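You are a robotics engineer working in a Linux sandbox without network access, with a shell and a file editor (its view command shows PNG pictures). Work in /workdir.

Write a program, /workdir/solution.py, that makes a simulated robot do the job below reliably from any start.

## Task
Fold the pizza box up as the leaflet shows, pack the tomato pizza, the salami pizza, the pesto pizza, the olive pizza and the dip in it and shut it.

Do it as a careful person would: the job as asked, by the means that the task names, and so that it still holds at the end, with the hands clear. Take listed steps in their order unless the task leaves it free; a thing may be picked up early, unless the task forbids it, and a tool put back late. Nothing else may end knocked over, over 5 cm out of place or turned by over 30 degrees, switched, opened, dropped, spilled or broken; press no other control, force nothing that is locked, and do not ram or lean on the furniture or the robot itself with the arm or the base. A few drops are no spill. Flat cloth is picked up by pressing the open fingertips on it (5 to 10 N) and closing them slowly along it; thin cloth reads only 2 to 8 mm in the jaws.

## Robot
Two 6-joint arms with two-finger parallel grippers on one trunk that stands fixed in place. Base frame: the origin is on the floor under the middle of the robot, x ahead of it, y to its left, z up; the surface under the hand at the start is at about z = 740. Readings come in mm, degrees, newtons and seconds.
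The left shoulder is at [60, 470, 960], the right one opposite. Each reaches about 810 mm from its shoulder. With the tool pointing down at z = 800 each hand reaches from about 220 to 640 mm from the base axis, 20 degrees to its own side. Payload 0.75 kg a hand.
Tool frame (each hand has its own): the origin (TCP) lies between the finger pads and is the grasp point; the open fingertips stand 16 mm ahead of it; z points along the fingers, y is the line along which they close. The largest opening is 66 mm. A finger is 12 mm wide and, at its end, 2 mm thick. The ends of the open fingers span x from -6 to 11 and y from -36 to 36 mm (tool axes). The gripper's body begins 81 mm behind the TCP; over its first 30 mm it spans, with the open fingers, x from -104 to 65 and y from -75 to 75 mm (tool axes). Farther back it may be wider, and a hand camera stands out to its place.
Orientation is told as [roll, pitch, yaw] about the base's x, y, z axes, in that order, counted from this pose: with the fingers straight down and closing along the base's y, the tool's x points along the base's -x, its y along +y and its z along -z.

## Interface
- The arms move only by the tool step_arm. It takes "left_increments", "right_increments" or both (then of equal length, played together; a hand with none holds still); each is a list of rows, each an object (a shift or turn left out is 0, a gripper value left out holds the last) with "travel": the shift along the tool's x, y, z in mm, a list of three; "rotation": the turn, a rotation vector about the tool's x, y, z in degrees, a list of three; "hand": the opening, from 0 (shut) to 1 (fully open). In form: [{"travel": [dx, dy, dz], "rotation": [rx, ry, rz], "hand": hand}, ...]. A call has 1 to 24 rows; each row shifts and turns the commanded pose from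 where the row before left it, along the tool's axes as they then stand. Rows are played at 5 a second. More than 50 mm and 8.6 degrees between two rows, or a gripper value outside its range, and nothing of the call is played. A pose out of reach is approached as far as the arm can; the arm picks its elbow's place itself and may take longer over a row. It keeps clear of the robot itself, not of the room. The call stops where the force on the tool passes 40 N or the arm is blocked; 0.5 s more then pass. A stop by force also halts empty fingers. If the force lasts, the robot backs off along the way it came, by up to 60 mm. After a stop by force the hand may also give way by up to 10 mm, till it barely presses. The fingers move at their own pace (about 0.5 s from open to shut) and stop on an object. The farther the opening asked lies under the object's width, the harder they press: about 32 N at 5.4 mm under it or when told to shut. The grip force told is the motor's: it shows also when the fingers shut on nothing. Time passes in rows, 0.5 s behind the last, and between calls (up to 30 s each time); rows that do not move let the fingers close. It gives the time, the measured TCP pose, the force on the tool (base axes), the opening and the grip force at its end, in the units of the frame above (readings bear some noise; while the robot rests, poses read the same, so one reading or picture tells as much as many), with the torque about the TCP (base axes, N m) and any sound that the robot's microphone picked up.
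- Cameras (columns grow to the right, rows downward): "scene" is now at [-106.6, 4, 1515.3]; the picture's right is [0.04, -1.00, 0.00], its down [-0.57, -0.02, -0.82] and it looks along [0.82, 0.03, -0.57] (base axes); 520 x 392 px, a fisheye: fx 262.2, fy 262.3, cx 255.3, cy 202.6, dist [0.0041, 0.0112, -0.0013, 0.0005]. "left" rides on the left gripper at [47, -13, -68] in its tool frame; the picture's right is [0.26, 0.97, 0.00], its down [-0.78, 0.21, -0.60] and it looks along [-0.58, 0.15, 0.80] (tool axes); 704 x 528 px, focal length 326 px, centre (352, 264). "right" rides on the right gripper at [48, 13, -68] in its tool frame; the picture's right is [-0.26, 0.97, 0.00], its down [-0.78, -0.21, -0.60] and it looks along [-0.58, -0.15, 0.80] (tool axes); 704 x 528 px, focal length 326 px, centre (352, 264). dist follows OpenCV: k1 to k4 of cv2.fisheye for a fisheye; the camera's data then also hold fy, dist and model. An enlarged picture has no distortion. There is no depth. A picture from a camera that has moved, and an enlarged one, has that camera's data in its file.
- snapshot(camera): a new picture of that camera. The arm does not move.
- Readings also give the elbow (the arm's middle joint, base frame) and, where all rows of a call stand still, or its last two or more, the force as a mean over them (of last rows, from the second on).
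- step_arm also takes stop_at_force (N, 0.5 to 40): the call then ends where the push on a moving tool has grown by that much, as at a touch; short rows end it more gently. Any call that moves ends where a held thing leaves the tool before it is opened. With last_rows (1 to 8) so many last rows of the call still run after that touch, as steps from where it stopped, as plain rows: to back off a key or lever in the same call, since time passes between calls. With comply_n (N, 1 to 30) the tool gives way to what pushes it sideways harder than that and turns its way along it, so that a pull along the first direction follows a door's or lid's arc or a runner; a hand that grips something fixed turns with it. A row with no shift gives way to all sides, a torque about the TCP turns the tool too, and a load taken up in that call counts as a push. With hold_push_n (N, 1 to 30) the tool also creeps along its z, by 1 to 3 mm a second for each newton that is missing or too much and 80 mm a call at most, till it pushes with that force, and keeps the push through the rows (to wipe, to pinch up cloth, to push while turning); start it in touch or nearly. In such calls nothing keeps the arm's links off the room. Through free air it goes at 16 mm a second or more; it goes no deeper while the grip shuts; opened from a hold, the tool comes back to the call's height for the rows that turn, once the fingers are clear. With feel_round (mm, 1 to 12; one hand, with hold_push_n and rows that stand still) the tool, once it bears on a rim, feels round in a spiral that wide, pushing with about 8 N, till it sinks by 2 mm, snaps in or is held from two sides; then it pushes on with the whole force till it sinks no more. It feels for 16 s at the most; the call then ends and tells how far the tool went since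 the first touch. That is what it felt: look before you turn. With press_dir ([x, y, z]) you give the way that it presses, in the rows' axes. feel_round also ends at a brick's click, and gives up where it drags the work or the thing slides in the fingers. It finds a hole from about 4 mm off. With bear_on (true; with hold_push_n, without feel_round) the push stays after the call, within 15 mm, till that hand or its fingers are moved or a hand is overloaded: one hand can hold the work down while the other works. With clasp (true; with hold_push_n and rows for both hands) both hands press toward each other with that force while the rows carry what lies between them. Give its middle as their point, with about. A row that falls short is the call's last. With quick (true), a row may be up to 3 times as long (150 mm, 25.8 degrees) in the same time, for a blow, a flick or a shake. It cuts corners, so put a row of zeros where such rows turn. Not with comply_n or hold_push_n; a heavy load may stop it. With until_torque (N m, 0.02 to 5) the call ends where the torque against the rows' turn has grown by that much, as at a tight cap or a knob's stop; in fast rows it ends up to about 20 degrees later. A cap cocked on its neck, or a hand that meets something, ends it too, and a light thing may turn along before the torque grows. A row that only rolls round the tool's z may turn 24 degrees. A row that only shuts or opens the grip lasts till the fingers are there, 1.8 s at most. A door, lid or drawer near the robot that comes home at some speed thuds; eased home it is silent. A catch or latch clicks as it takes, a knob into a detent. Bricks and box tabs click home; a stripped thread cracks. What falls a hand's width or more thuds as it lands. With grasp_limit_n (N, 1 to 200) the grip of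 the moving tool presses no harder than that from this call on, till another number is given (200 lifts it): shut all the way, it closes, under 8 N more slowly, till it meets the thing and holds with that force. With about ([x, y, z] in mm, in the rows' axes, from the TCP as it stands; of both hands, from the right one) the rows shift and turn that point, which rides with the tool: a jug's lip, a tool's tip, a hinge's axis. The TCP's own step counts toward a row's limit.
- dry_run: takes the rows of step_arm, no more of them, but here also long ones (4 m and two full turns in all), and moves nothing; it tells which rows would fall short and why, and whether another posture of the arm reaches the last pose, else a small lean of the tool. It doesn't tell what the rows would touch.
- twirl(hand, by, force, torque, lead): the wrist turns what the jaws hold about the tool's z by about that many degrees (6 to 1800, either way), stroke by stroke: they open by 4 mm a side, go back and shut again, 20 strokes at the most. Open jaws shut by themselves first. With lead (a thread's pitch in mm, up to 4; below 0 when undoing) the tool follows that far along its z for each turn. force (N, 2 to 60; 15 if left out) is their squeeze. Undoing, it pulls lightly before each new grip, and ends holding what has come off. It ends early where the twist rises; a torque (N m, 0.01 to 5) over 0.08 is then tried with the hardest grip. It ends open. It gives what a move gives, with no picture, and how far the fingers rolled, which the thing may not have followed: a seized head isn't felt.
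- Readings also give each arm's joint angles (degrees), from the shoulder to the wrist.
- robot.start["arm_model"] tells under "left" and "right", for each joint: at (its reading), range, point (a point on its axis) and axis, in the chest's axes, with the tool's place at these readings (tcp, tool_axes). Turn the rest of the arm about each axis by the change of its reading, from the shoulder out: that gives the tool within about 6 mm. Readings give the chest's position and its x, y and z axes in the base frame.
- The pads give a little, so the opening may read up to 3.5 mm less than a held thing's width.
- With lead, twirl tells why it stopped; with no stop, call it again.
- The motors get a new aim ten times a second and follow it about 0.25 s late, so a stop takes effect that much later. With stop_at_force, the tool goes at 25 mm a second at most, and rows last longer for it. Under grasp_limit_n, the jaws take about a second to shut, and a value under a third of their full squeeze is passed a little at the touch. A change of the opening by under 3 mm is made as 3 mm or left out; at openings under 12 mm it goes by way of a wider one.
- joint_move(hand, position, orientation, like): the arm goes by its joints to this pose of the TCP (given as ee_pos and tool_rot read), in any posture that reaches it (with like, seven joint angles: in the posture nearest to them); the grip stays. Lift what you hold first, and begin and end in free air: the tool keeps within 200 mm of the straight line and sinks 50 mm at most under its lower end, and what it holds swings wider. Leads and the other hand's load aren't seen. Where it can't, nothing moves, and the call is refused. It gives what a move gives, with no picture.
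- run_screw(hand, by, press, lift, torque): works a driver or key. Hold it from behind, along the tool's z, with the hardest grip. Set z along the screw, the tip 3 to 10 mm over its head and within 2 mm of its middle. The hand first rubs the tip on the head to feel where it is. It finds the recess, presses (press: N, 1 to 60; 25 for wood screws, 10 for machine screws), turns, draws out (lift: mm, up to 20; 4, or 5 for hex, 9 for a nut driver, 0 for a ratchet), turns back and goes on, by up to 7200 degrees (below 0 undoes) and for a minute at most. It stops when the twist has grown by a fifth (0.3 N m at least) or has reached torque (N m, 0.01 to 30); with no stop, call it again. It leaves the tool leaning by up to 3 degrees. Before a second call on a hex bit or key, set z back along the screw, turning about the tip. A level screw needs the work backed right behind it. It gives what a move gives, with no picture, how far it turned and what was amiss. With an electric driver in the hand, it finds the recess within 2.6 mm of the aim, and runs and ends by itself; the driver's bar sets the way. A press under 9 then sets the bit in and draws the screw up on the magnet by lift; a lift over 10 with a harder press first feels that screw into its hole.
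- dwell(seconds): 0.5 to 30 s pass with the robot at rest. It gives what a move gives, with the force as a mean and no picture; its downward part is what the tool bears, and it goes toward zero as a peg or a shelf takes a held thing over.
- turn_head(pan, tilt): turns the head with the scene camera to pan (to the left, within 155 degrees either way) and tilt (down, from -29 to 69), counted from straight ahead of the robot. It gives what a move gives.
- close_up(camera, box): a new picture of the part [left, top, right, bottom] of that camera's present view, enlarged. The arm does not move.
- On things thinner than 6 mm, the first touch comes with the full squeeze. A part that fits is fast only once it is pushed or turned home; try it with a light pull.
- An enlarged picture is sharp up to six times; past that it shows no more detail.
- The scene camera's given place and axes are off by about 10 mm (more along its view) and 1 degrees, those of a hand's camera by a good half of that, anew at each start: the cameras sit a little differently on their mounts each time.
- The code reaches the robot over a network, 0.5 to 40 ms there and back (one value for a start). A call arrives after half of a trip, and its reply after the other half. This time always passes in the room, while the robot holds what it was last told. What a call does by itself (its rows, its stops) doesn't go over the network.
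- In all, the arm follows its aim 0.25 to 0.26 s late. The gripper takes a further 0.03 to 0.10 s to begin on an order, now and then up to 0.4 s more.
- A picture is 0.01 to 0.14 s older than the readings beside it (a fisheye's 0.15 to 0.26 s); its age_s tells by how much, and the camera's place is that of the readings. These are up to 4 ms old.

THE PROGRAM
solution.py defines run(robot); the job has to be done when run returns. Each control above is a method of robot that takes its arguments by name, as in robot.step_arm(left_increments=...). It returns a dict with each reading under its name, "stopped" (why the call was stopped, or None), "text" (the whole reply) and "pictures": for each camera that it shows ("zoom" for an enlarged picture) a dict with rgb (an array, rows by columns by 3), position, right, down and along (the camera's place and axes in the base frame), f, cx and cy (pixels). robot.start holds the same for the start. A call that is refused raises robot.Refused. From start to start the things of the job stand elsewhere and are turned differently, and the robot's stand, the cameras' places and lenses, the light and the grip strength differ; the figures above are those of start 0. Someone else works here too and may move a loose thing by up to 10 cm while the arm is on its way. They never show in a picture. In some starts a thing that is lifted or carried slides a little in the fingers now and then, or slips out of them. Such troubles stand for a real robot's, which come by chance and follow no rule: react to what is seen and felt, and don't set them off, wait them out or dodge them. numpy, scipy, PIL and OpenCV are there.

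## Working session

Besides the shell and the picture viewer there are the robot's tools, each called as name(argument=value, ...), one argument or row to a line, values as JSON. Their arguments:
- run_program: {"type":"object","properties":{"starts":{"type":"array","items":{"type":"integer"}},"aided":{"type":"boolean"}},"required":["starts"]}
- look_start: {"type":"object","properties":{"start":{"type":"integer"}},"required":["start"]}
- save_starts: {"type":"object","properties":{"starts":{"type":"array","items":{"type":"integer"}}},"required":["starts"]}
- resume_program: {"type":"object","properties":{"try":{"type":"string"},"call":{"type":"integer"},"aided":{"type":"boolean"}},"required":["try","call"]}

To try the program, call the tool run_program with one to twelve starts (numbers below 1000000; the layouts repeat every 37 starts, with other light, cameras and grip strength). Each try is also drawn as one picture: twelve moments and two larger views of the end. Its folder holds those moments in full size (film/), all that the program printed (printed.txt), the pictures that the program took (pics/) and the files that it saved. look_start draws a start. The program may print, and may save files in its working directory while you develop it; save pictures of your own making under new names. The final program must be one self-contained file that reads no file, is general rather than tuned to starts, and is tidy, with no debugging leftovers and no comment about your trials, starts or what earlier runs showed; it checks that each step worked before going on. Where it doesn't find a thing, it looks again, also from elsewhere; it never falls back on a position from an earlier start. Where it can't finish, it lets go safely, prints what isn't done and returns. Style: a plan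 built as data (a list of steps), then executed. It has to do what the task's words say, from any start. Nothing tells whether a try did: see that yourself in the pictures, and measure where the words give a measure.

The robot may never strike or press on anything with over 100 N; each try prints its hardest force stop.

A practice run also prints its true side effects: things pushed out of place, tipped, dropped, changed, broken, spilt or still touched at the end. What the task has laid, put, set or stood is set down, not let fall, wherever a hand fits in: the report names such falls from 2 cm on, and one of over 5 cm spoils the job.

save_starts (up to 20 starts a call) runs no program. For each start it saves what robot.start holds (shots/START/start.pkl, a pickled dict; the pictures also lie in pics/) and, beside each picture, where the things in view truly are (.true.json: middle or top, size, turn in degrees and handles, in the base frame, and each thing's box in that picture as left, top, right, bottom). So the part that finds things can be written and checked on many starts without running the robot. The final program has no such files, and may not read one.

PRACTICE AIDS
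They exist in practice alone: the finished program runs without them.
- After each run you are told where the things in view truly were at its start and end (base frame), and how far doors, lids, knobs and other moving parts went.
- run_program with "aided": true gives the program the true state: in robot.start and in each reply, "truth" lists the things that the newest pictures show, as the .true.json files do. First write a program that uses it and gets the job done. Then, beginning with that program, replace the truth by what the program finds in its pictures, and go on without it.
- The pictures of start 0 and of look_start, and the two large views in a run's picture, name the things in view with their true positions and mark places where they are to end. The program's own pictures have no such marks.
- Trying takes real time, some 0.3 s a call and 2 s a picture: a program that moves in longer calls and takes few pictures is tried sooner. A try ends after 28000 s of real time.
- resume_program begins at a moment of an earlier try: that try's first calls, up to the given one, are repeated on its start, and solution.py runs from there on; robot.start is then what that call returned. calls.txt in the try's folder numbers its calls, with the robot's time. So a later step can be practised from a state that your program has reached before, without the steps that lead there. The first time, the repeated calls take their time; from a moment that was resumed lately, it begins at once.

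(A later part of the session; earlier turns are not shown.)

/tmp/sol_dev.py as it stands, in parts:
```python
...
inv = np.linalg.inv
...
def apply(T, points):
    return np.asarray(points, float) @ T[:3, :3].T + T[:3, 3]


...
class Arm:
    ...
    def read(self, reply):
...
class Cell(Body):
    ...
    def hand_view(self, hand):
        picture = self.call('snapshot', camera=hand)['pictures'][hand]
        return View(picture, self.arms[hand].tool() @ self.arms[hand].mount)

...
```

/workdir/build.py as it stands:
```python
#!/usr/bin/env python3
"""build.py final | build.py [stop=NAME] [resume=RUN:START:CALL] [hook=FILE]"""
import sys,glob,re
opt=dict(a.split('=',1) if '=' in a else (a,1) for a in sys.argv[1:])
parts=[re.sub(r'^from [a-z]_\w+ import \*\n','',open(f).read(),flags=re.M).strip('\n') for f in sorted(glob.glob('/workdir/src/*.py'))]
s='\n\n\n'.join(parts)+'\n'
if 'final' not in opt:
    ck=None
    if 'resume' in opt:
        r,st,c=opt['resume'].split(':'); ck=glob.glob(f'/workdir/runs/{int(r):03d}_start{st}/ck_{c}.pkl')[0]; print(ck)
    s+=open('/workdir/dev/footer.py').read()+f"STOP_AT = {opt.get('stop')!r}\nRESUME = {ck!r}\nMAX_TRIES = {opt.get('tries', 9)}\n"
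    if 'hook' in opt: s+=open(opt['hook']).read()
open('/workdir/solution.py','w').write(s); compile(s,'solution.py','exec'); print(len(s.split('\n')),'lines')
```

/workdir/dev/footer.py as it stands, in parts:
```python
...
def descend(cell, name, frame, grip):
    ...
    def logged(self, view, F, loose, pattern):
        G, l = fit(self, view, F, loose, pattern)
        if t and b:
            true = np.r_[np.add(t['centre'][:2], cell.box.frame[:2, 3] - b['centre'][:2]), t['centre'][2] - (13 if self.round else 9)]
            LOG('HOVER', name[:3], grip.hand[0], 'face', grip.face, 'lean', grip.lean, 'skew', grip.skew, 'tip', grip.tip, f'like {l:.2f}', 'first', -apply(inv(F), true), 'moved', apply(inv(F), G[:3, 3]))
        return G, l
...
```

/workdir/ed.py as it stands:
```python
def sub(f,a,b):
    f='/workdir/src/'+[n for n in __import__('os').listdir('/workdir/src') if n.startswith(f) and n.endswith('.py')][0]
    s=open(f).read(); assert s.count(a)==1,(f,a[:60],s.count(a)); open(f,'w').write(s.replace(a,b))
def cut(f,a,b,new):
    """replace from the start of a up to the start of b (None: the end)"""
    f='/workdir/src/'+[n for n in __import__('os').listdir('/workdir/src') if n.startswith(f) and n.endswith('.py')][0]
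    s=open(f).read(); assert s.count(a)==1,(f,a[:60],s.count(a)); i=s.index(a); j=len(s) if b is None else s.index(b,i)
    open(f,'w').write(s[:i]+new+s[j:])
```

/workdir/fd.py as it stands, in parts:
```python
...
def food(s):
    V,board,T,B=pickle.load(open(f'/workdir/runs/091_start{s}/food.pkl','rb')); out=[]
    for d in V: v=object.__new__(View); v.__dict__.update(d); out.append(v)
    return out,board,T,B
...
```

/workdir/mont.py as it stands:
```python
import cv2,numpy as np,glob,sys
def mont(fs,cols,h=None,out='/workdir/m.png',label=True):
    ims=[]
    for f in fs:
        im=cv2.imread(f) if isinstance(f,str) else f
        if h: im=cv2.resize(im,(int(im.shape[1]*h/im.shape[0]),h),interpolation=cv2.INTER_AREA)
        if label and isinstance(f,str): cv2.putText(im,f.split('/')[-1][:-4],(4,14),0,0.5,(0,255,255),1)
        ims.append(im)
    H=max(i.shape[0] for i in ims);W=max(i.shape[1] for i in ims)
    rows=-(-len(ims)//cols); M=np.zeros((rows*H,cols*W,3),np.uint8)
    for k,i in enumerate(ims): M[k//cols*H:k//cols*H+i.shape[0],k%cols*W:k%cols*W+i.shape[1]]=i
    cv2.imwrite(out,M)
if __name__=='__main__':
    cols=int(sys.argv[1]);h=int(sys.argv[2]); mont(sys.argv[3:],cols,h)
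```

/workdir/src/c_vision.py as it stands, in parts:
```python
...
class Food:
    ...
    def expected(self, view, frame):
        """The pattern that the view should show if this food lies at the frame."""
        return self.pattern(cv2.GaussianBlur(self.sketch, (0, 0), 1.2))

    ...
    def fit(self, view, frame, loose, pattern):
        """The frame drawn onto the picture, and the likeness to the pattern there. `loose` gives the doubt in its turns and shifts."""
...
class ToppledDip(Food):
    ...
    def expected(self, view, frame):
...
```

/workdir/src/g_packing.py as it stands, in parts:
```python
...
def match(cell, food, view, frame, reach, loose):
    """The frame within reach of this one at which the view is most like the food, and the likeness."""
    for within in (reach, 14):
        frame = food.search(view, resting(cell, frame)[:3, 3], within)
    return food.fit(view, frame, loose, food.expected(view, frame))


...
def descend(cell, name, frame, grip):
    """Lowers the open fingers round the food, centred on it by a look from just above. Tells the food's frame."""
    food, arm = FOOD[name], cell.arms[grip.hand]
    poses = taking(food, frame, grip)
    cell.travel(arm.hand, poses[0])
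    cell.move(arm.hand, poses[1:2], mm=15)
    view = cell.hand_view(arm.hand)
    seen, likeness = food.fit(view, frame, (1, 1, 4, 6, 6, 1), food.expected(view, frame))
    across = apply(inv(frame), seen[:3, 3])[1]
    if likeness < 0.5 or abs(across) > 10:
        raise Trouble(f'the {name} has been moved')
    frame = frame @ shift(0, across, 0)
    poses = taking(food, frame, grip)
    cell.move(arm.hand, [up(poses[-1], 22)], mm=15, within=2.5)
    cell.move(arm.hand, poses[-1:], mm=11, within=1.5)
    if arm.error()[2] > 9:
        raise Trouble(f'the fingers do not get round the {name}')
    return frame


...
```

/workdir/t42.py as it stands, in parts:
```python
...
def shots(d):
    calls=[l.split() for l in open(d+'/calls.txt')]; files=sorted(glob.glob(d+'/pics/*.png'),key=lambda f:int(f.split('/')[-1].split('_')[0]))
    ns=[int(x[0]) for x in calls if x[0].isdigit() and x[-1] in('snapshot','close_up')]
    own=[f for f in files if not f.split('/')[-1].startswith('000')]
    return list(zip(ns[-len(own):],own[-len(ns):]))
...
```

run_program(
  starts=[86,123,111,112,113,115,118,121],
  aided=true,
)

```text
start 86: the program ran to its end; ended at 337 s after 196 calls; force stops 0; side effects: none; picture: runs/118_start86/film.png
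truly, at the start (base frame, mm): pizza box middle [314.0, -49.0, 741.0], turned 16.0 degrees; tomato pizza middle [555.0, -229.0, 759.0], turned 88.0 degrees; pizza box inside top [314.0, -47.0, 743.0], turned 16.0 degrees; salami pizza middle [563.0, -131.0, 759.0], turned 83.0 degrees; pesto pizza middle [571.0, -33.0, 759.0], turned 87.0 degrees; olive pizza middle [579.0, 64.0, 759.0], turned 82.0 degrees; dip middle [586.0, 155.0, 763.0], turned 85.0 degrees; pizza box wall top middle [353.0, -188.0, 741.0], turned to -0.0 degrees (shut 90.0, open 0.0); pizza box front wall middle [345.0, -161.0, 741.0], turned to -0.0 degrees (shut 90.0, open 0.0); pizza box inner wall middle [361.0, -215.0, 741.0], turned to 0.0 degrees (shut 90.0, open 0.0); pizza box right front ear middle [453.0, -132.0, 741.0], turned to -0.0 degrees (shut 90.0, open 0.0); pizza box left front ear middle [238.0, -192.0, 741.0], turned to -0.0 degrees (shut 90.0, open 0.0); pizza box right lid wing middle [350.0, 202.0, 741.0], turned to 0.0 degrees (shut 90.0, open 0.0); pizza box lid middle [253.0, 171.0, 741.0], turned to 0.0 degrees (shut 90.0, open 0.0); pizza box right back ear middle [390.0, 93.0, 741.0], turned to 0.0 degrees (shut 90.0, open 0.0); pizza box back wall middle [283.0, 64.0, 741.0], turned to -0.0 degrees (shut 90.0, open 0.0)
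truly, at the end (base frame, mm): pizza box middle [314.0, -49.0, 741.0], turned 16.0 degrees; tomato pizza middle [555.0, -229.0, 759.0], turned 88.0 degrees; pizza box inside top [314.0, -47.0, 743.0], turned 16.0 degrees; salami pizza middle [563.0, -131.0, 759.0], turned 83.0 degrees; pesto pizza middle [571.0, -33.0, 759.0], turned 87.0 degrees; olive pizza middle [579.0, 64.0, 759.0], turned 82.0 degrees; dip middle [586.0, 155.0, 763.0], turned 85.0 degrees; battery barrel middle [298.0, -397.0, 783.0], turned -90.0 degrees; slim battery middle [298.0, -449.0, 769.0], turned 180.0 degrees; slim battery middle [298.0, -489.0, 769.0], turned 180.0 degrees; cell holder middle [298.0, -437.0, 753.0], turned -90.0 degrees; microphone handle middle [418.0, -407.0, 792.0], turned -90.0 degrees; pizza box lid flap middle [224.0, 274.0, 741.0], turned to 0.0 degrees (shut 90.0, open 0.0); six-sided ring middle [448.0, -492.0, 744.0], turned -90.0 degrees; pizza box inner wall middle [361.0, -215.0, 741.0], turned to 0.0 degrees (shut 90.0, open 0.0); pizza box left front ear middle [238.0, -192.0, 741.0], turned to -0.0 degrees (shut 90.0, open 0.0)
truly, parts that move: pizza box wall top turns from 90 (shut) to 0 (open) degrees: -0 at the start, -0 to -0 on the way, -0 at the end; pizza box front wall turns from 90 (shut) to 0 (open) degrees: -0 at the start, -0 to -0 on the way, -0 at the end; pizza box inner wall turns from 90 (shut) to 0 (open) degrees: 0 at the start, 0 to 0 on the way, 0 at the end; pizza box right front ear turns from 90 (shut) to 0 (open) degrees: -0 at the start, -0 to -0 on the way, -0 at the end; pizza box left front ear turns from 90 (shut) to 0 (open) degrees: -0 at the start, -0 to -0 on the way, -0 at the end; pizza box right lid wing turns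 from 90 (shut) to 0 (open) degrees: 0 at the start, 0 to 0 on the way, 0 at the end; pizza box lid turns from 90 (shut) to 0 (open) degrees: 0 at the start, 0 to 0 on the way, 0 at the end; pizza box right back ear turns from 90 (shut) to 0 (open) degrees: 0 at the start, 0 to 0 on the way, 0 at the end
pack the tomato pizza: the tomato pizza has been moved
pack the tomato pizza: the tomato pizza has been moved
pack the tomato pizza: the tomato pizza has been moved
pack the tomato pizza: the tomato pizza has been moved
pack the tomato pizza: the tomato pizza has been moved
pack the tomato pizza: the tomato pizza has been moved
pack the tomato pizza: the tomato pizza has been moved
MB 166 calls 196 first not done: pack the tomato pizza

start 123: the program ran to its end; ended at 349 s after 198 calls; force stops 0; side effects: none; picture: runs/118_start123/film.png
truly, at the start (base frame, mm): pizza box middle [314.0, -49.0, 741.0], turned 16.0 degrees; tomato pizza middle [555.0, -229.0, 759.0], turned 88.0 degrees; pizza box inside top [314.0, -47.0, 743.0], turned 16.0 degrees; salami pizza middle [563.0, -131.0, 759.0], turned 83.0 degrees; pesto pizza middle [571.0, -33.0, 759.0], turned 87.0 degrees; olive pizza middle [579.0, 64.0, 759.0], turned 82.0 degrees; dip middle [586.0, 155.0, 763.0], turned 85.0 degrees; pizza box right back ear middle [390.0, 93.0, 741.0], turned to 0.0 degrees (shut 90.0, open 0.0); pizza box back wall middle [283.0, 64.0, 741.0], turned to -0.0 degrees (shut 90.0, open 0.0); pizza box right lid wing middle [350.0, 202.0, 741.0], turned to 0.0 degrees (shut 90.0, open 0.0); pizza box lid middle [253.0, 171.0, 741.0], turned to 0.0 degrees (shut 90.0, open 0.0); pizza box right side middle [422.0, -18.0, 741.0], turned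 to 0.0 degrees (shut 90.0, open 0.0); pizza box front wall middle [345.0, -161.0, 741.0], turned to -0.0 degrees (shut 90.0, open 0.0); pizza box wall top middle [353.0, -188.0, 741.0], turned to -0.0 degrees (shut 90.0, open 0.0); pizza box inner wall middle [361.0, -215.0, 741.0], turned to 0.0 degrees (shut 90.0, open 0.0); pizza box left front ear middle [238.0, -192.0, 741.0], turned to -0.0 degrees (shut 90.0, open 0.0)
truly, at the end (base frame, mm): pizza box middle [314.0, -49.0, 741.0], turned 16.0 degrees; tomato pizza middle [555.0, -229.0, 759.0], turned 88.0 degrees; pizza box inside top [314.0, -47.0, 743.0], turned 16.0 degrees; salami pizza middle [563.0, -131.0, 759.0], turned 83.0 degrees; pesto pizza middle [571.0, -33.0, 759.0], turned 87.0 degrees; olive pizza middle [579.0, 64.0, 759.0], turned 82.0 degrees; dip middle [586.0, 155.0, 763.0], turned 85.0 degrees; battery barrel middle [298.0, -397.0, 783.0], turned -90.0 degrees; slim battery middle [298.0, -449.0, 769.0], turned 180.0 degrees; slim battery middle [298.0, -489.0, 769.0], turned 180.0 degrees; cell holder middle [298.0, -437.0, 753.0], turned -90.0 degrees; microphone handle middle [418.0, -407.0, 792.0], turned -90.0 degrees; pizza box lid flap middle [224.0, 274.0, 741.0], turned to 0.0 degrees (shut 90.0, open 0.0); six-sided ring middle [448.0, -492.0, 744.0], turned -90.0 degrees; pizza box inner wall middle [361.0, -215.0, 741.0], turned to 0.0 degrees (shut 90.0, open 0.0); pizza box left front ear middle [238.0, -192.0, 741.0], turned to -0.0 degrees (shut 90.0, open 0.0)
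truly, parts that move: pizza box right back ear turns from 90 (shut) to 0 (open) degrees: 0 at the start, 0 to 0 on the way, 0 at the end; pizza box back wall turns from 90 (shut) to 0 (open) degrees: -0 at the start, -0 to -0 on the way, -0 at the end; pizza box right lid wing turns from 90 (shut) to 0 (open) degrees: 0 at the start, 0 to 0 on the way, 0 at the end; pizza box lid turns from 90 (shut) to 0 (open) degrees: 0 at the start, 0 to 0 on the way, 0 at the end; pizza box right side turns from 90 (shut) to 0 (open) degrees: 0 at the start, 0 to 0 on the way, 0 at the end; pizza box front wall turns from 90 (shut) to 0 (open) degrees: -0 at the start, -0 to -0 on the way, -0 at the end; pizza box wall top turns from 90 (shut) to 0 (open) degrees: -0 at the start, -0 to -0 on the way, -0 at the end; pizza box inner wall turns from 90 (shut) to 0 (open) degrees: 0 at the start, 0 to 0 on the way, 0 at the end
pack the tomato pizza: the tomato pizza has been moved
pack the tomato pizza: the tomato pizza has been moved
pack the tomato pizza: the tomato pizza has been moved
pack the tomato pizza: the tomato pizza has been moved
pack the tomato pizza: the tomato pizza has been moved
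pack the tomato pizza: the tomato pizza has been moved
pack the tomato pizza: the tomato pizza has been moved
MB 162 calls 198 first not done: pack the tomato pizza

start 111: the program ran to its end; ended at 405 s after 217 calls; force stops 0; side effects: none; picture: runs/118_start111/film.png
truly, at the start (base frame, mm): pizza box middle [361.0, -110.0, 741.0], turned -4.0 degrees; tomato pizza middle [613.0, 162.0, 759.0], turned -91.0 degrees; pizza box inside top [361.0, -108.0, 743.0], turned -4.0 degrees; salami pizza middle [606.0, 64.0, 759.0], turned -96.0 degrees; pesto pizza middle [599.0, -34.0, 759.0], turned -92.0 degrees; olive pizza middle [592.0, -131.0, 759.0], turned -97.0 degrees; dip middle [586.0, -222.0, 763.0], turned -94.0 degrees; pizza box front wall middle [352.0, -226.0, 741.0], turned to -0.0 degrees (shut 90.0, open 0.0); pizza box wall top middle [350.0, -254.0, 741.0], turned to -0.0 degrees (shut 90.0, open 0.0); pizza box inner wall middle [348.0, -282.0, 741.0], turned to 0.0 degrees (shut 90.0, open 0.0); pizza box right front ear middle [463.0, -235.0, 741.0], turned to -0.0 degrees (shut 90.0, open 0.0); pizza box left front ear middle [241.0, -218.0, 741.0], turned to -0.0 degrees (shut 90.0, open 0.0); pizza box right side middle [472.0, -118.0, 741.0], turned to 0.0 degrees (shut 90.0, open 0.0); pizza box left side middle [250.0, -101.0, 741.0], turned to 0.0 degrees (shut 90.0, open 0.0); battery barrel middle [348.0, -447.0, 783.0], turned -90.0 degrees; pizza box left lid wing middle [277.0, 129.0, 741.0], turned to 0.0 degrees (shut 90.0, open 0.0)
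truly, at the end (base frame, mm): pizza box middle [341.0, -42.0, 742.0], turned 3.0 degrees; tomato pizza middle [612.0, 162.0, 759.0], turned -91.0 degrees; pizza box inside top [341.0, -40.0, 743.0], turned 3.0 degrees; salami pizza middle [606.0, 64.0, 759.0], turned -96.0 degrees; pesto pizza middle [599.0, -34.0, 759.0], turned -92.0 degrees; olive pizza middle [592.0, -131.0, 759.0], turned -97.0 degrees; dip middle [586.0, -222.0, 763.0], turned -94.0 degrees; battery barrel middle [348.0, -447.0, 783.0], turned -90.0 degrees; slim battery middle [348.0, -499.0, 769.0], turned 180.0 degrees; cell holder middle [348.0, -487.0, 753.0], turned -90.0 degrees; pizza box lid flap middle [325.0, 293.0, 742.0], turned to 0.0 degrees (shut 90.0, open 0.0); slim battery middle [348.0, -539.0, 769.0], turned 180.0 degrees; microphone handle middle [468.0, -457.0, 792.0], turned -90.0 degrees; pizza box inner wall middle [350.0, -215.0, 742.0], turned to 0.1 degrees (shut 90.0, open 0.0); pizza box left lid wing middle [229.0, 185.0, 742.0], turned to 0.0 degrees (shut 90.0, open 0.0); pizza box lid middle [330.0, 186.0, 741.0], turned to 0.0 degrees (shut 90.0, open 0.0)
truly, parts that move: pizza box front wall turns from 90 (shut) to 0 (open) degrees: -0 at the start, -0 to -0 on the way, 0 at the end; pizza box wall top turns from 90 (shut) to 0 (open) degrees: -0 at the start, -0.1 to -0 on the way, -0.1 at the end; pizza box inner wall turns from 90 (shut) to 0 (open) degrees: 0 at the start, 0 to 0.1 on the way, 0.1 at the end; pizza box right front ear turns from 90 (shut) to 0 (open) degrees: -0 at the start, -0 to -0 on the way, 0 at the end; pizza box left front ear turns from 90 (shut) to 0 (open) degrees: -0 at the start, -0 to -0 on the way, 0 at the end;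 pizza box right side turns from 90 (shut) to 0 (open) degrees: 0 at the start, 0 to 0 on the way, 0 at the end; pizza box left side turns from 90 (shut) to 0 (open) degrees: 0 at the start, 0 to 0 on the way, 0 at the end; pizza box left lid wing turns from 90 (shut) to 0 (open) degrees: 0 at the start, 0 to 0 on the way, 0 at the end
pack the tomato pizza: the tomato pizza has been moved
pack the tomato pizza: the tomato pizza has been moved
pack the tomato pizza: the tomato pizza has been moved
pack the tomato pizza: the tomato pizza has been moved
pack the tomato pizza: the tomato pizza has been moved
pack the tomato pizza: the tomato pizza has been moved
pack the tomato pizza: the tomato pizza has been moved
MB 164 calls 217 first not done: pack the tomato pizza

start 112: the program ran to its end; ended at 442 s after 223 calls; force stops 0; side effects: none; picture: runs/118_start112/film.png
truly, at the start (base frame, mm): pizza box middle [339.0, -141.0, 741.0], turned 2.0 degrees; tomato pizza middle [591.0, 45.0, 759.0], turned -85.0 degrees; pizza box inside top [339.0, -139.0, 743.0], turned 2.0 degrees; salami pizza middle [594.0, -53.0, 759.0], turned -90.0 degrees; pesto pizza middle [597.0, -151.0, 759.0], turned -86.0 degrees; olive pizza middle [599.0, -249.0, 759.0], turned -91.0 degrees; dip middle [601.0, -340.0, 763.0], turned -88.0 degrees; pizza box lid middle [331.0, 87.0, 741.0], turned to 0.0 degrees (shut 90.0, open 0.0); pizza box back wall middle [335.0, -24.0, 741.0], turned to -0.0 degrees (shut 90.0, open 0.0); pizza box right lid wing middle [433.0, 94.0, 741.0], turned to 0.0 degrees (shut 90.0, open 0.0); pizza box right back ear middle [446.0, -21.0, 741.0], turned to 0.0 degrees (shut 90.0, open 0.0); pizza box left lid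 wing middle [230.0, 87.0, 741.0], turned to 0.0 degrees (shut 90.0, open 0.0); pizza box left back ear middle [224.0, -29.0, 741.0], turned to 0.0 degrees (shut 90.0, open 0.0); pizza box lid flap middle [328.0, 194.0, 741.0], turned to 0.0 degrees (shut 90.0, open 0.0); pizza box inner wall middle [345.0, -314.0, 741.0], turned to 0.0 degrees (shut 90.0, open 0.0); pizza box wall top middle [344.0, -286.0, 741.0], turned to -0.0 degrees (shut 90.0, open 0.0)
truly, at the end (base frame, mm): pizza box middle [344.0, -47.0, 742.0], turned 4.0 degrees; tomato pizza middle [591.0, 45.0, 759.0], turned -85.0 degrees; pizza box inside top [344.0, -45.0, 743.0], turned 4.0 degrees; salami pizza middle [594.0, -53.0, 759.0], turned -90.0 degrees; pesto pizza middle [597.0, -151.0, 759.0], turned -86.0 degrees; olive pizza middle [599.0, -249.0, 759.0], turned -91.0 degrees; dip middle [601.0, -340.0, 763.0], turned -88.0 degrees; battery barrel middle [348.0, -547.0, 783.0], turned -90.0 degrees; pizza box lid flap middle [321.0, 287.0, 742.0], turned to 0.1 degrees (shut 90.0, open 0.0); slim battery middle [348.0, -599.0, 769.0], turned -180.0 degrees; cell holder middle [348.0, -587.0, 753.0], turned -90.0 degrees; pizza box inner wall middle [356.0, -220.0, 742.0], turned to -0.0 degrees (shut 90.0, open 0.0); microphone handle middle [468.0, -557.0, 792.0], turned -90.0 degrees; pizza box left lid wing middle [227.0, 177.0, 742.0], turned to 0.0 degrees (shut 90.0, open 0.0); pizza box wall top middle [354.0, -192.0, 742.0], turned to 0.2 degrees (shut 90.0, open 0.0); pizza box lid middle [328.0, 181.0, 741.0], turned to 0.0 degrees (shut 90.0, open 0.0)
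truly, parts that move: pizza box lid turns from 90 (shut) to 0 (open) degrees: 0 at the start, 0 to 0 on the way, 0 at the end; pizza box back wall turns from 90 (shut) to 0 (open) degrees: -0 at the start, -0 to -0 on the way, -0 at the end; pizza box right lid wing turns from 90 (shut) to 0 (open) degrees: 0 at the start, 0 to 0.1 on the way, 0.1 at the end; pizza box right back ear turns from 90 (shut) to 0 (open) degrees: 0 at the start, 0 to 0 on the way, 0 at the end; pizza box left lid wing turns from 90 (shut) to 0 (open) degrees: 0 at the start, 0 to 0 on the way, 0 at the end; pizza box left back ear turns from 90 (shut) to 0 (open) degrees: 0 at the start, 0 to 0 on the way, 0 at the end; pizza box lid flap turns from 90 (shut) to 0 (open) degrees: 0 at the start, 0 to 0.1 on the way, 0.1 at the end; pizza box inner wall turns from 90 (shut) to 0 (open) degrees: 0 at the start, 0 to 0 on the way, -0 at the end
pack the tomato pizza: the tomato pizza has been moved
pack the tomato pizza: the tomato pizza has been moved
pack the tomato pizza: the tomato pizza has been moved
pack the tomato pizza: the tomato pizza has been moved
pack the tomato pizza: the tomato pizza has been moved
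pack the tomato pizza: the tomato pizza has been moved
pack the tomato pizza: the tomato pizza has been moved
MB 166 calls 223 first not done: pack the tomato pizza

start 113: the program ran to its end; ended at 411 s after 217 calls; force stops 0; side effects: none; picture: runs/118_start113/film.png
truly, at the start (base frame, mm): pizza box middle [271.0, 4.0, 741.0], turned 1.0 degrees; tomato pizza middle [528.0, 186.0, 759.0], turned -87.0 degrees; pizza box inside top [271.0, 5.0, 743.0], turned 1.0 degrees; salami pizza middle [528.0, 88.0, 759.0], turned -92.0 degrees; pesto pizza middle [527.0, -10.0, 759.0], turned -88.0 degrees; olive pizza middle [527.0, -108.0, 759.0], turned -93.0 degrees; dip middle [527.0, -199.0, 763.0], turned -90.0 degrees; pizza box right lid wing middle [368.0, 237.0, 741.0], turned to 0.0 degrees (shut 90.0, open 0.0); pizza box right back ear middle [380.0, 122.0, 741.0], turned to 0.0 degrees (shut 90.0, open 0.0); pizza box lid middle [266.0, 232.0, 741.0], turned to 0.0 degrees (shut 90.0, open 0.0); pizza box back wall middle [268.0, 120.0, 741.0], turned to -0.0 degrees (shut 90.0, open 0.0); pizza box front wall middle [273.0, -113.0, 741.0], turned to -0.0 degrees (shut 90.0, open 0.0); pizza box wall top middle [273.0, -141.0, 741.0], turned to -0.0 degrees (shut 90.0, open 0.0); pizza box inner wall middle [274.0, -169.0, 741.0], turned to 0.0 degrees (shut 90.0, open 0.0); pizza box lid flap middle [264.0, 339.0, 741.0], turned to 0.0 degrees (shut 90.0, open 0.0); pizza box right side middle [382.0, 6.0, 741.0], turned to 0.0 degrees (shut 90.0, open 0.0)
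truly, at the end (base frame, mm): pizza box middle [331.0, -31.0, 742.0], turned 3.0 degrees; tomato pizza middle [528.0, 186.0, 759.0], turned -87.0 degrees; pizza box inside top [331.0, -29.0, 743.0], turned 3.0 degrees; salami pizza middle [528.0, 88.0, 759.0], turned -92.0 degrees; pesto pizza middle [527.0, -10.0, 759.0], turned -88.0 degrees; olive pizza middle [527.0, -108.0, 759.0], turned -93.0 degrees; dip middle [527.0, -199.0, 763.0], turned -90.0 degrees; battery barrel middle [298.0, -397.0, 783.0], turned -90.0 degrees; slim battery middle [298.0, -449.0, 769.0], turned 180.0 degrees; slim battery middle [298.0, -489.0, 769.0], turned 180.0 degrees; cell holder middle [298.0, -437.0, 753.0], turned -90.0 degrees; microphone handle middle [418.0, -407.0, 792.0], turned -90.0 degrees; pizza box lid flap middle [312.0, 304.0, 742.0], turned to 0.3 degrees (shut 90.0, open 0.0); pizza box left lid wing middle [216.0, 194.0, 742.0], turned to 0.1 degrees (shut 90.0, open 0.0); six-sided ring middle [448.0, -492.0, 744.0], turned -90.0 degrees; pizza box lid middle [318.0, 197.0, 741.0], turned to 0.0 degrees (shut 90.0, open 0.0)
truly, parts that move: pizza box right lid wing turns from 90 (shut) to 0 (open) degrees: 0 at the start, 0 to 0.1 on the way, 0.1 at the end; pizza box right back ear turns from 90 (shut) to 0 (open) degrees: 0 at the start, 0 to 0 on the way, 0 at the end; pizza box lid turns from 90 (shut) to 0 (open) degrees: 0 at the start, 0 to 0 on the way, 0 at the end; pizza box back wall turns from 90 (shut) to 0 (open) degrees: -0 at the start, -0 to -0 on the way, -0 at the end; pizza box front wall turns from 90 (shut) to 0 (open) degrees: -0 at the start, -0 to -0 on the way, 0 at the end; pizza box wall top turns from 90 (shut) to 0 (open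) degrees: -0 at the start, -0.1 to -0 on the way, -0.1 at the end; pizza box inner wall turns from 90 (shut) to 0 (open) degrees: 0 at the start, 0 to 0.1 on the way, 0.1 at the end; pizza box lid flap turns from 90 (shut) to 0 (open) degrees: 0 at the start, 0 to 0.3 on the way, 0.3 at the end
pack the tomato pizza: the tomato pizza has been moved
pack the tomato pizza: the tomato pizza has been moved
pack the tomato pizza: the tomato pizza has been moved
pack the tomato pizza: the tomato pizza has been moved
pack the tomato pizza: the tomato pizza has been moved
pack the tomato pizza: the tomato pizza has been moved
pack the tomato pizza: the tomato pizza has been moved
MB 165 calls 217 first not done: pack the tomato pizza

start 115: the program ran to its end; ended at 416 s after 217 calls; force stops 0; side effects: none; picture: runs/118_start115/film.png
truly, at the start (base frame, mm): pizza box middle [317.0, -108.0, 741.0], turned 17.0 degrees; tomato pizza middle [533.0, 209.0, 759.0], turned -88.0 degrees; pizza box inside top [316.0, -107.0, 743.0], turned 17.0 degrees; salami pizza middle [531.0, 111.0, 759.0], turned -93.0 degrees; pesto pizza middle [528.0, 13.0, 759.0], turned -89.0 degrees; olive pizza middle [526.0, -85.0, 759.0], turned -94.0 degrees; dip middle [524.0, -176.0, 763.0], turned -91.0 degrees; pizza box right lid wing middle [347.0, 143.0, 741.0], turned to 0.0 degrees (shut 90.0, open 0.0); pizza box right front ear middle [457.0, -189.0, 741.0], turned to -0.0 degrees (shut 90.0, open 0.0); pizza box inner wall middle [367.0, -274.0, 741.0], turned to 0.0 degrees (shut 90.0, open 0.0); pizza box wall top middle [359.0, -247.0, 741.0], turned to -0.0 degrees (shut 90.0, open 0.0); pizza box right back ear middle [390.0, 35.0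, 741.0], turned to 0.0 degrees (shut 90.0, open 0.0); pizza box front wall middle [350.0, -220.0, 741.0], turned to -0.0 degrees (shut 90.0, open 0.0); pizza box lid middle [251.0, 110.0, 741.0], turned to 0.0 degrees (shut 90.0, open 0.0); pizza box lid flap middle [220.0, 212.0, 741.0], turned to 0.0 degrees (shut 90.0, open 0.0); pizza box back wall middle [283.0, 3.0, 741.0], turned to -0.0 degrees (shut 90.0, open 0.0)
truly, at the end (base frame, mm): pizza box middle [335.0, -44.0, 742.0], turned 5.0 degrees; tomato pizza middle [533.0, 209.0, 759.0], turned -88.0 degrees; pizza box inside top [334.0, -42.0, 743.0], turned 5.0 degrees; salami pizza middle [531.0, 111.0, 759.0], turned -93.0 degrees; pesto pizza middle [528.0, 13.0, 759.0], turned -89.0 degrees; olive pizza middle [526.0, -85.0, 759.0], turned -94.0 degrees; dip middle [524.0, -176.0, 763.0], turned -91.0 degrees; battery barrel middle [298.0, -497.0, 783.0], turned -90.0 degrees; slim battery middle [298.0, -549.0, 769.0], turned 180.0 degrees; microphone handle middle [418.0, -507.0, 792.0], turned -90.0 degrees; pizza box lid flap middle [303.0, 290.0, 742.0], turned to 0.0 degrees (shut 90.0, open 0.0); cell holder middle [298.0, -537.0, 753.0], turned -90.0 degrees; slim battery middle [298.0, -589.0, 769.0], turned 180.0 degrees; pizza box inner wall middle [351.0, -216.0, 742.0], turned to 0.0 degrees (shut 90.0, open 0.0); pizza box lid middle [313.0, 183.0, 741.0], turned to 0.0 degrees (shut 90.0, open 0.0); pizza box left lid wing middle [212.0, 177.0, 742.0], turned to 0.1 degrees (shut 90.0, open 0.0)
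truly, parts that move: pizza box right lid wing turns from 90 (shut) to 0 (open) degrees: 0 at the start, 0 to 0.1 on the way, 0.1 at the end; pizza box right front ear turns from 90 (shut) to 0 (open) degrees: -0 at the start, -0 to -0 on the way, 0 at the end; pizza box inner wall turns from 90 (shut) to 0 (open) degrees: 0 at the start, 0 to 0.1 on the way, 0 at the end; pizza box wall top turns from 90 (shut) to 0 (open) degrees: -0 at the start, -0.1 to -0 on the way, -0.1 at the end; pizza box right back ear turns from 90 (shut) to 0 (open) degrees: 0 at the start, 0 to 0 on the way, 0 at the end; pizza box front wall turns from 90 (shut) to 0 (open) degrees: -0 at the start, -0 to -0 on the way, 0 at the end; pizza box lid turns from 90 (shut) to 0 (open) degrees: 0 at the start, 0 to 0 on the way, 0 at the end; pizza box lid flap turns from 90 (shut) to 0 (open) degrees: 0 at the start, 0 to 0 on the way, 0 at the end
pack the tomato pizza: the tomato pizza has been moved
pack the tomato pizza: the tomato pizza has been moved
pack the tomato pizza: the tomato pizza has been moved
pack the tomato pizza: the tomato pizza has been moved
pack the tomato pizza: the tomato pizza has been moved
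pack the tomato pizza: the tomato pizza has been moved
pack the tomato pizza: the tomato pizza has been moved
MB 167 calls 217 first not done: pack the tomato pizza

start 118: the program ran to its end; ended at 446 s after 216 calls; force stops 0; side effects: none; picture: runs/118_start118/film.png
truly, at the start (base frame, mm): pizza box middle [296.0, -101.0, 741.0], turned 14.0 degrees; tomato pizza middle [525.0, 266.0, 759.0], turned -84.0 degrees; pizza box inside top [296.0, -100.0, 743.0], turned 14.0 degrees; salami pizza middle [530.0, 168.0, 759.0], turned -89.0 degrees; pesto pizza middle [535.0, 70.0, 759.0], turned -85.0 degrees; olive pizza middle [540.0, -28.0, 759.0], turned -90.0 degrees; dip middle [544.0, -118.0, 763.0], turned -87.0 degrees; pizza box right lid wing middle [339.0, 148.0, 741.0], turned to 0.0 degrees (shut 90.0, open 0.0); pizza box right back ear middle [376.0, 38.0, 741.0], turned to 0.0 degrees (shut 90.0, open 0.0); pizza box lid middle [241.0, 120.0, 741.0], turned to 0.0 degrees (shut 90.0, open 0.0); pizza box lid flap middle [215.0, 224.0, 741.0], turned to 0.0 degrees (shut 90.0, open 0.0); serving board middle [542.0, 77.0, 745.0], turned -87.0 degrees; pizza box front wall middle [325.0, -215.0, 741.0], turned to -0.0 degrees (shut 90.0, open 0.0); pizza box back wall middle [268.0, 12.0, 741.0], turned to -0.0 degrees (shut 90.0, open 0.0); pizza box wall top middle [332.0, -242.0, 741.0], turned to -0.0 degrees (shut 90.0, open 0.0); pizza box right side middle [405.0, -74.0, 741.0], turned to 0.0 degrees (shut 90.0, open 0.0)
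truly, at the end (base frame, mm): pizza box middle [331.0, -45.0, 742.0], turned 5.0 degrees; tomato pizza middle [525.0, 266.0, 759.0], turned -84.0 degrees; pizza box inside top [331.0, -43.0, 743.0], turned 5.0 degrees; salami pizza middle [530.0, 168.0, 759.0], turned -89.0 degrees; pesto pizza middle [535.0, 70.0, 759.0], turned -85.0 degrees; olive pizza middle [540.0, -28.0, 759.0], turned -90.0 degrees; dip middle [544.0, -118.0, 763.0], turned -87.0 degrees; battery barrel middle [298.0, -447.0, 783.0], turned -90.0 degrees; slim battery middle [298.0, -499.0, 769.0], turned 180.0 degrees; cell holder middle [298.0, -487.0, 753.0], turned -90.0 degrees; microphone handle middle [418.0, -457.0, 792.0], turned -90.0 degrees; slim battery middle [298.0, -539.0, 769.0], turned 180.0 degrees; pizza box lid flap middle [301.0, 289.0, 742.0], turned to 0.0 degrees (shut 90.0, open 0.0); pizza box inner wall middle [347.0, -217.0, 742.0], turned to 0.1 degrees (shut 90.0, open 0.0); pizza box lid middle [311.0, 183.0, 741.0], turned to 0.0 degrees (shut 90.0, open 0.0); pizza box left lid wing middle [209.0, 177.0, 742.0], turned to 0.0 degrees (shut 90.0, open 0.0)
truly, parts that move: pizza box right lid wing turns from 90 (shut) to 0 (open) degrees: 0 at the start, 0 to 0.1 on the way, 0.1 at the end; pizza box right back ear turns from 90 (shut) to 0 (open) degrees: 0 at the start, 0 to 0 on the way, 0 at the end; pizza box lid turns from 90 (shut) to 0 (open) degrees: 0 at the start, 0 to 0 on the way, 0 at the end; pizza box lid flap turns from 90 (shut) to 0 (open) degrees: 0 at the start, 0 to 0 on the way, 0 at the end; pizza box front wall turns from 90 (shut) to 0 (open) degrees: -0 at the start, -0 to -0 on the way, 0 at the end; pizza box back wall turns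 from 90 (shut) to 0 (open) degrees: -0 at the start, -0 to -0 on the way, -0 at the end; pizza box wall top turns from 90 (shut) to 0 (open) degrees: -0 at the start, -0.1 to -0 on the way, -0.1 at the end; pizza box right side turns from 90 (shut) to 0 (open) degrees: 0 at the start, 0 to 0 on the way, 0 at the end
pack the tomato pizza: the tomato pizza has been moved
pack the tomato pizza: the tomato pizza has been moved
pack the tomato pizza: the tomato pizza has been moved
pack the tomato pizza: the tomato pizza has been moved
pack the tomato pizza: the tomato pizza has been moved
pack the tomato pizza: the tomato pizza has been moved
pack the tomato pizza: the tomato pizza has been moved
MB 167 calls 216 first not done: pack the tomato pizza

start 121: the program ran to its end; ended at 452 s after 218 calls; force stops 0; side effects: none; picture: runs/118_start121/film.png
truly, at the start (base frame, mm): pizza box middle [301.0, -15.0, 741.0], turned 29.0 degrees; tomato pizza middle [522.0, 266.0, 759.0], turned -82.0 degrees; pizza box inside top [301.0, -13.0, 743.0], turned 29.0 degrees; salami pizza middle [531.0, 169.0, 759.0], turned -87.0 degrees; pesto pizza middle [539.0, 71.0, 759.0], turned -83.0 degrees; olive pizza middle [547.0, -27.0, 759.0], turned -88.0 degrees; dip middle [555.0, -117.0, 763.0], turned -85.0 degrees; pizza box front wall middle [358.0, -117.0, 741.0], turned to -0.0 degrees (shut 90.0, open 0.0); pizza box wall top middle [372.0, -142.0, 741.0], turned to -0.0 degrees (shut 90.0, open 0.0); pizza box right back ear middle [343.0, 141.0, 741.0], turned to 0.0 degrees (shut 90.0, open 0.0); pizza box inner wall middle [385.0, -166.0, 741.0], turned to -0.0 degrees (shut 90.0, open 0.0); pizza box left front ear middle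 [261.0, -172.0, 741.0], turned to -0.0 degrees (shut 90.0, open 0.0); pizza box back wall middle [245.0, 87.0, 741.0], turned to -0.0 degrees (shut 90.0, open 0.0); pizza box right front ear middle [456.0, -64.0, 741.0], turned to -0.0 degrees (shut 90.0, open 0.0); pizza box right lid wing middle [278.0, 237.0, 741.0], turned to 0.0 degrees (shut 90.0, open 0.0); pizza box right side middle [399.0, 39.0, 741.0], turned to 0.0 degrees (shut 90.0, open 0.0)
truly, at the end (base frame, mm): pizza box middle [329.0, -39.0, 742.0], turned 8.0 degrees; tomato pizza middle [522.0, 266.0, 759.0], turned -82.0 degrees; pizza box inside top [329.0, -37.0, 743.0], turned 8.0 degrees; salami pizza middle [531.0, 169.0, 759.0], turned -87.0 degrees; pesto pizza middle [539.0, 71.0, 759.0], turned -83.0 degrees; olive pizza middle [547.0, -27.0, 759.0], turned -88.0 degrees; dip middle [555.0, -117.0, 763.0], turned -85.0 degrees; battery barrel middle [298.0, -397.0, 783.0], turned -90.0 degrees; slim battery middle [298.0, -449.0, 769.0], turned 180.0 degrees; slim battery middle [298.0, -489.0, 769.0], turned 180.0 degrees; cell holder middle [298.0, -437.0, 753.0], turned -90.0 degrees; microphone handle middle [418.0, -407.0, 792.0], turned -90.0 degrees; pizza box lid flap middle [280.0, 293.0, 742.0], turned to 0.0 degrees (shut 90.0, open 0.0); six-sided ring middle [448.0, -492.0, 744.0], turned -90.0 degrees; pizza box inner wall middle [355.0, -210.0, 741.0], turned to 0.1 degrees (shut 90.0, open 0.0); pizza box lid middle [296.0, 187.0, 741.0], turned to 0.0 degrees (shut 90.0, open 0.0)
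truly, parts that move: pizza box front wall turns from 90 (shut) to 0 (open) degrees: -0 at the start, -0 to -0 on the way, 0 at the end; pizza box wall top turns from 90 (shut) to 0 (open) degrees: -0 at the start, -0.1 to -0 on the way, -0.1 at the end; pizza box right back ear turns from 90 (shut) to 0 (open) degrees: 0 at the start, 0 to 0 on the way, 0 at the end; pizza box inner wall turns from 90 (shut) to 0 (open) degrees: -0 at the start, -0 to 0.1 on the way, 0.1 at the end; pizza box left front ear turns from 90 (shut) to 0 (open) degrees: -0 at the start, -0 to -0 on the way, 0 at the end; pizza box back wall turns from 90 (shut) to 0 (open) degrees: -0 at the start, -0 to -0 on the way, -0 at the end; pizza box right front ear turns from 90 (shut) to 0 (open) degrees: -0 at the start, -0 to -0 on the way, 0 at the end; pizza box right lid wing turns from 90 (shut) to 0 (open) degrees: 0 at the start, 0 to 0 on the way, 0 at the end
pack the tomato pizza: the tomato pizza has been moved
pack the tomato pizza: the tomato pizza has been moved
pack the tomato pizza: the tomato pizza has been moved
pack the tomato pizza: the tomato pizza has been moved
pack the tomato pizza: the tomato pizza has been moved
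pack the tomato pizza: the tomato pizza has been moved
pack the tomato pizza: the tomato pizza has been moved
MB 162 calls 218 first not done: pack the tomato pizza
```

```bash
cd /workdir; for s in 86 111 112 113 118; do grep -m2 HOVER runs/118_start$s/log.txt | cut -c1-150; done; python3 - <<'E'
from t42 import shots
import os
fs=[]
for s in (86,111,113):
    d=f'runs/118_start{s}'; n=int([l for l in open(d+'/log.txt') if 'HOVER' in l][0].split()[0]); S=[f for m,f in shots(d) if m<=n]; fs+=S[-2:]
os.system('python3 mont.py 3 330 '+' '.join(fs[0::2]+fs[1::2]))
E
```

```text
77 HOVER tom r face -1 lean 15 skew -0.0 tip 0.0 like 0.44 first [ 1.4 -0.5  0.2] moved [1.2 0.5 1.6]
95 HOVER tom r face -1 lean 15 skew -0.0 tip 0.0 like 0.44 first [ 1.2 -0.9  0.3] moved [1.  1.4 1.8]
91 HOVER tom l face 1 lean 15 skew 0.0 tip -4.0 like 0.43 first [-0.1  2.7  0. ] moved [0.8 0.7 1.8]
110 HOVER tom l face 1 lean 15 skew 0.0 tip -4.0 like 0.43 first [-0.2  2.8 -0.1] moved [1.2 0.5 1.4]
97 HOVER tom l face 1 lean 39 skew 0.0 tip -4.0 like 0.43 first [-0.6  1.  -0.3] moved [1.2 0.1 1.8]
116 HOVER tom l face 1 lean 39 skew 0.0 tip -4.0 like 0.43 first [-0.3  1.  -0.1] moved [1.  0.3 1.8]
91 HOVER tom l face 1 lean 15 skew 0.0 tip -0.0 like 0.43 first [ 0.2  1.5 -0.2] moved [1.  0.1 1.5]
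110 HOVER tom l face 1 lean 15 skew 0.0 tip -0.0 like 0.43 first [ 0.2  1.5 -0.4] moved [1.1 0.5 1.2]
90 HOVER tom l face 1 lean 15 skew 0.0 tip -0.0 like 0.43 first [ 2.1  4.1 -1.7] moved [0.8 0.6 1.4]
109 HOVER tom l face 1 lean 15 skew 0.0 tip -0.0 like 0.44 first [ 1.9  4.1 -1.4] moved [0.7 0.6 1.7]
```

View /workdir/m.png

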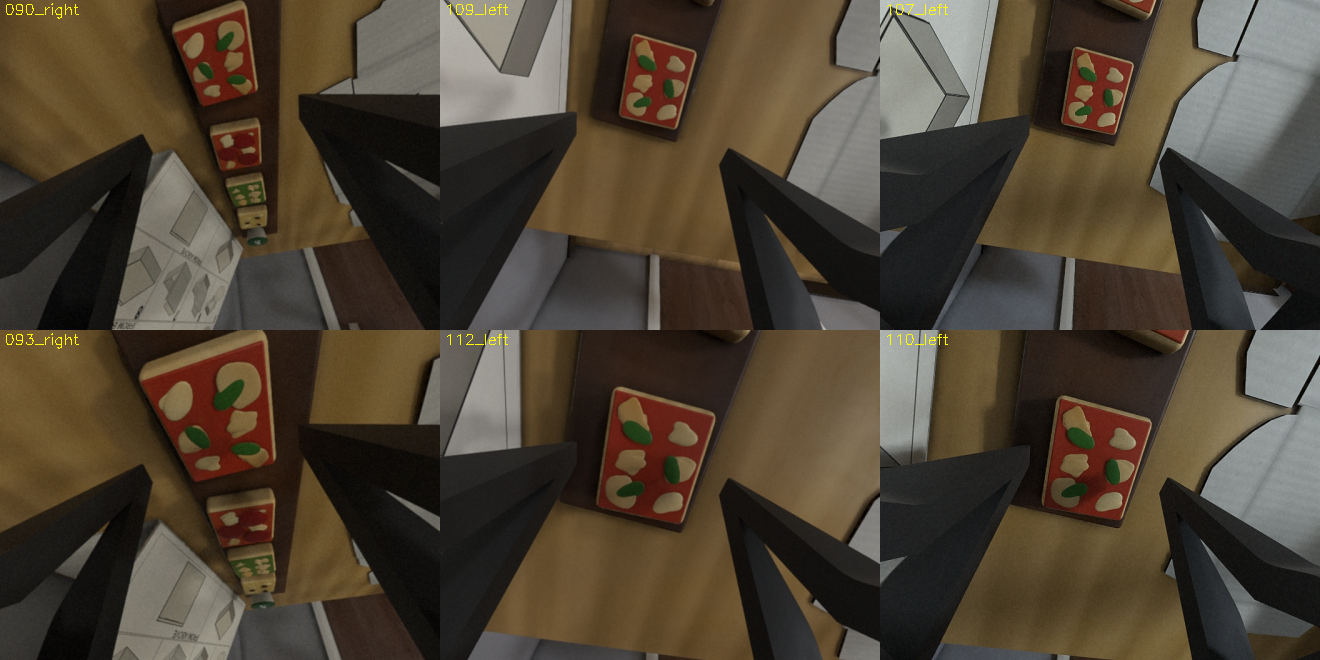

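```bash
cd /workdir; python3 - <<'E'
from ed import *
sub('g','''    view = cell.hand_view(arm.hand)
    seen, likeness = food.fit(view, frame, (1, 1, 4, 6, 6, 1), food.expected(view, frame))
''','''    seen, likeness = match(cell, food, cell.hand_view(arm.hand), frame, 14, (1, 1, 6, 6, 6, 1))
''')
s=open('dev/footer.py').read()
s=s.replace("'first', -apply(inv(F), true), 'moved', apply(inv(F), G[:3, 3]))","'first', -apply(inv(frame), true), 'moved', apply(inv(frame), G[:3, 3]))")
open('dev/footer.py','w').write(s)
E
./build.py hook=hook_topple.py
```

```text
2454 lines
```

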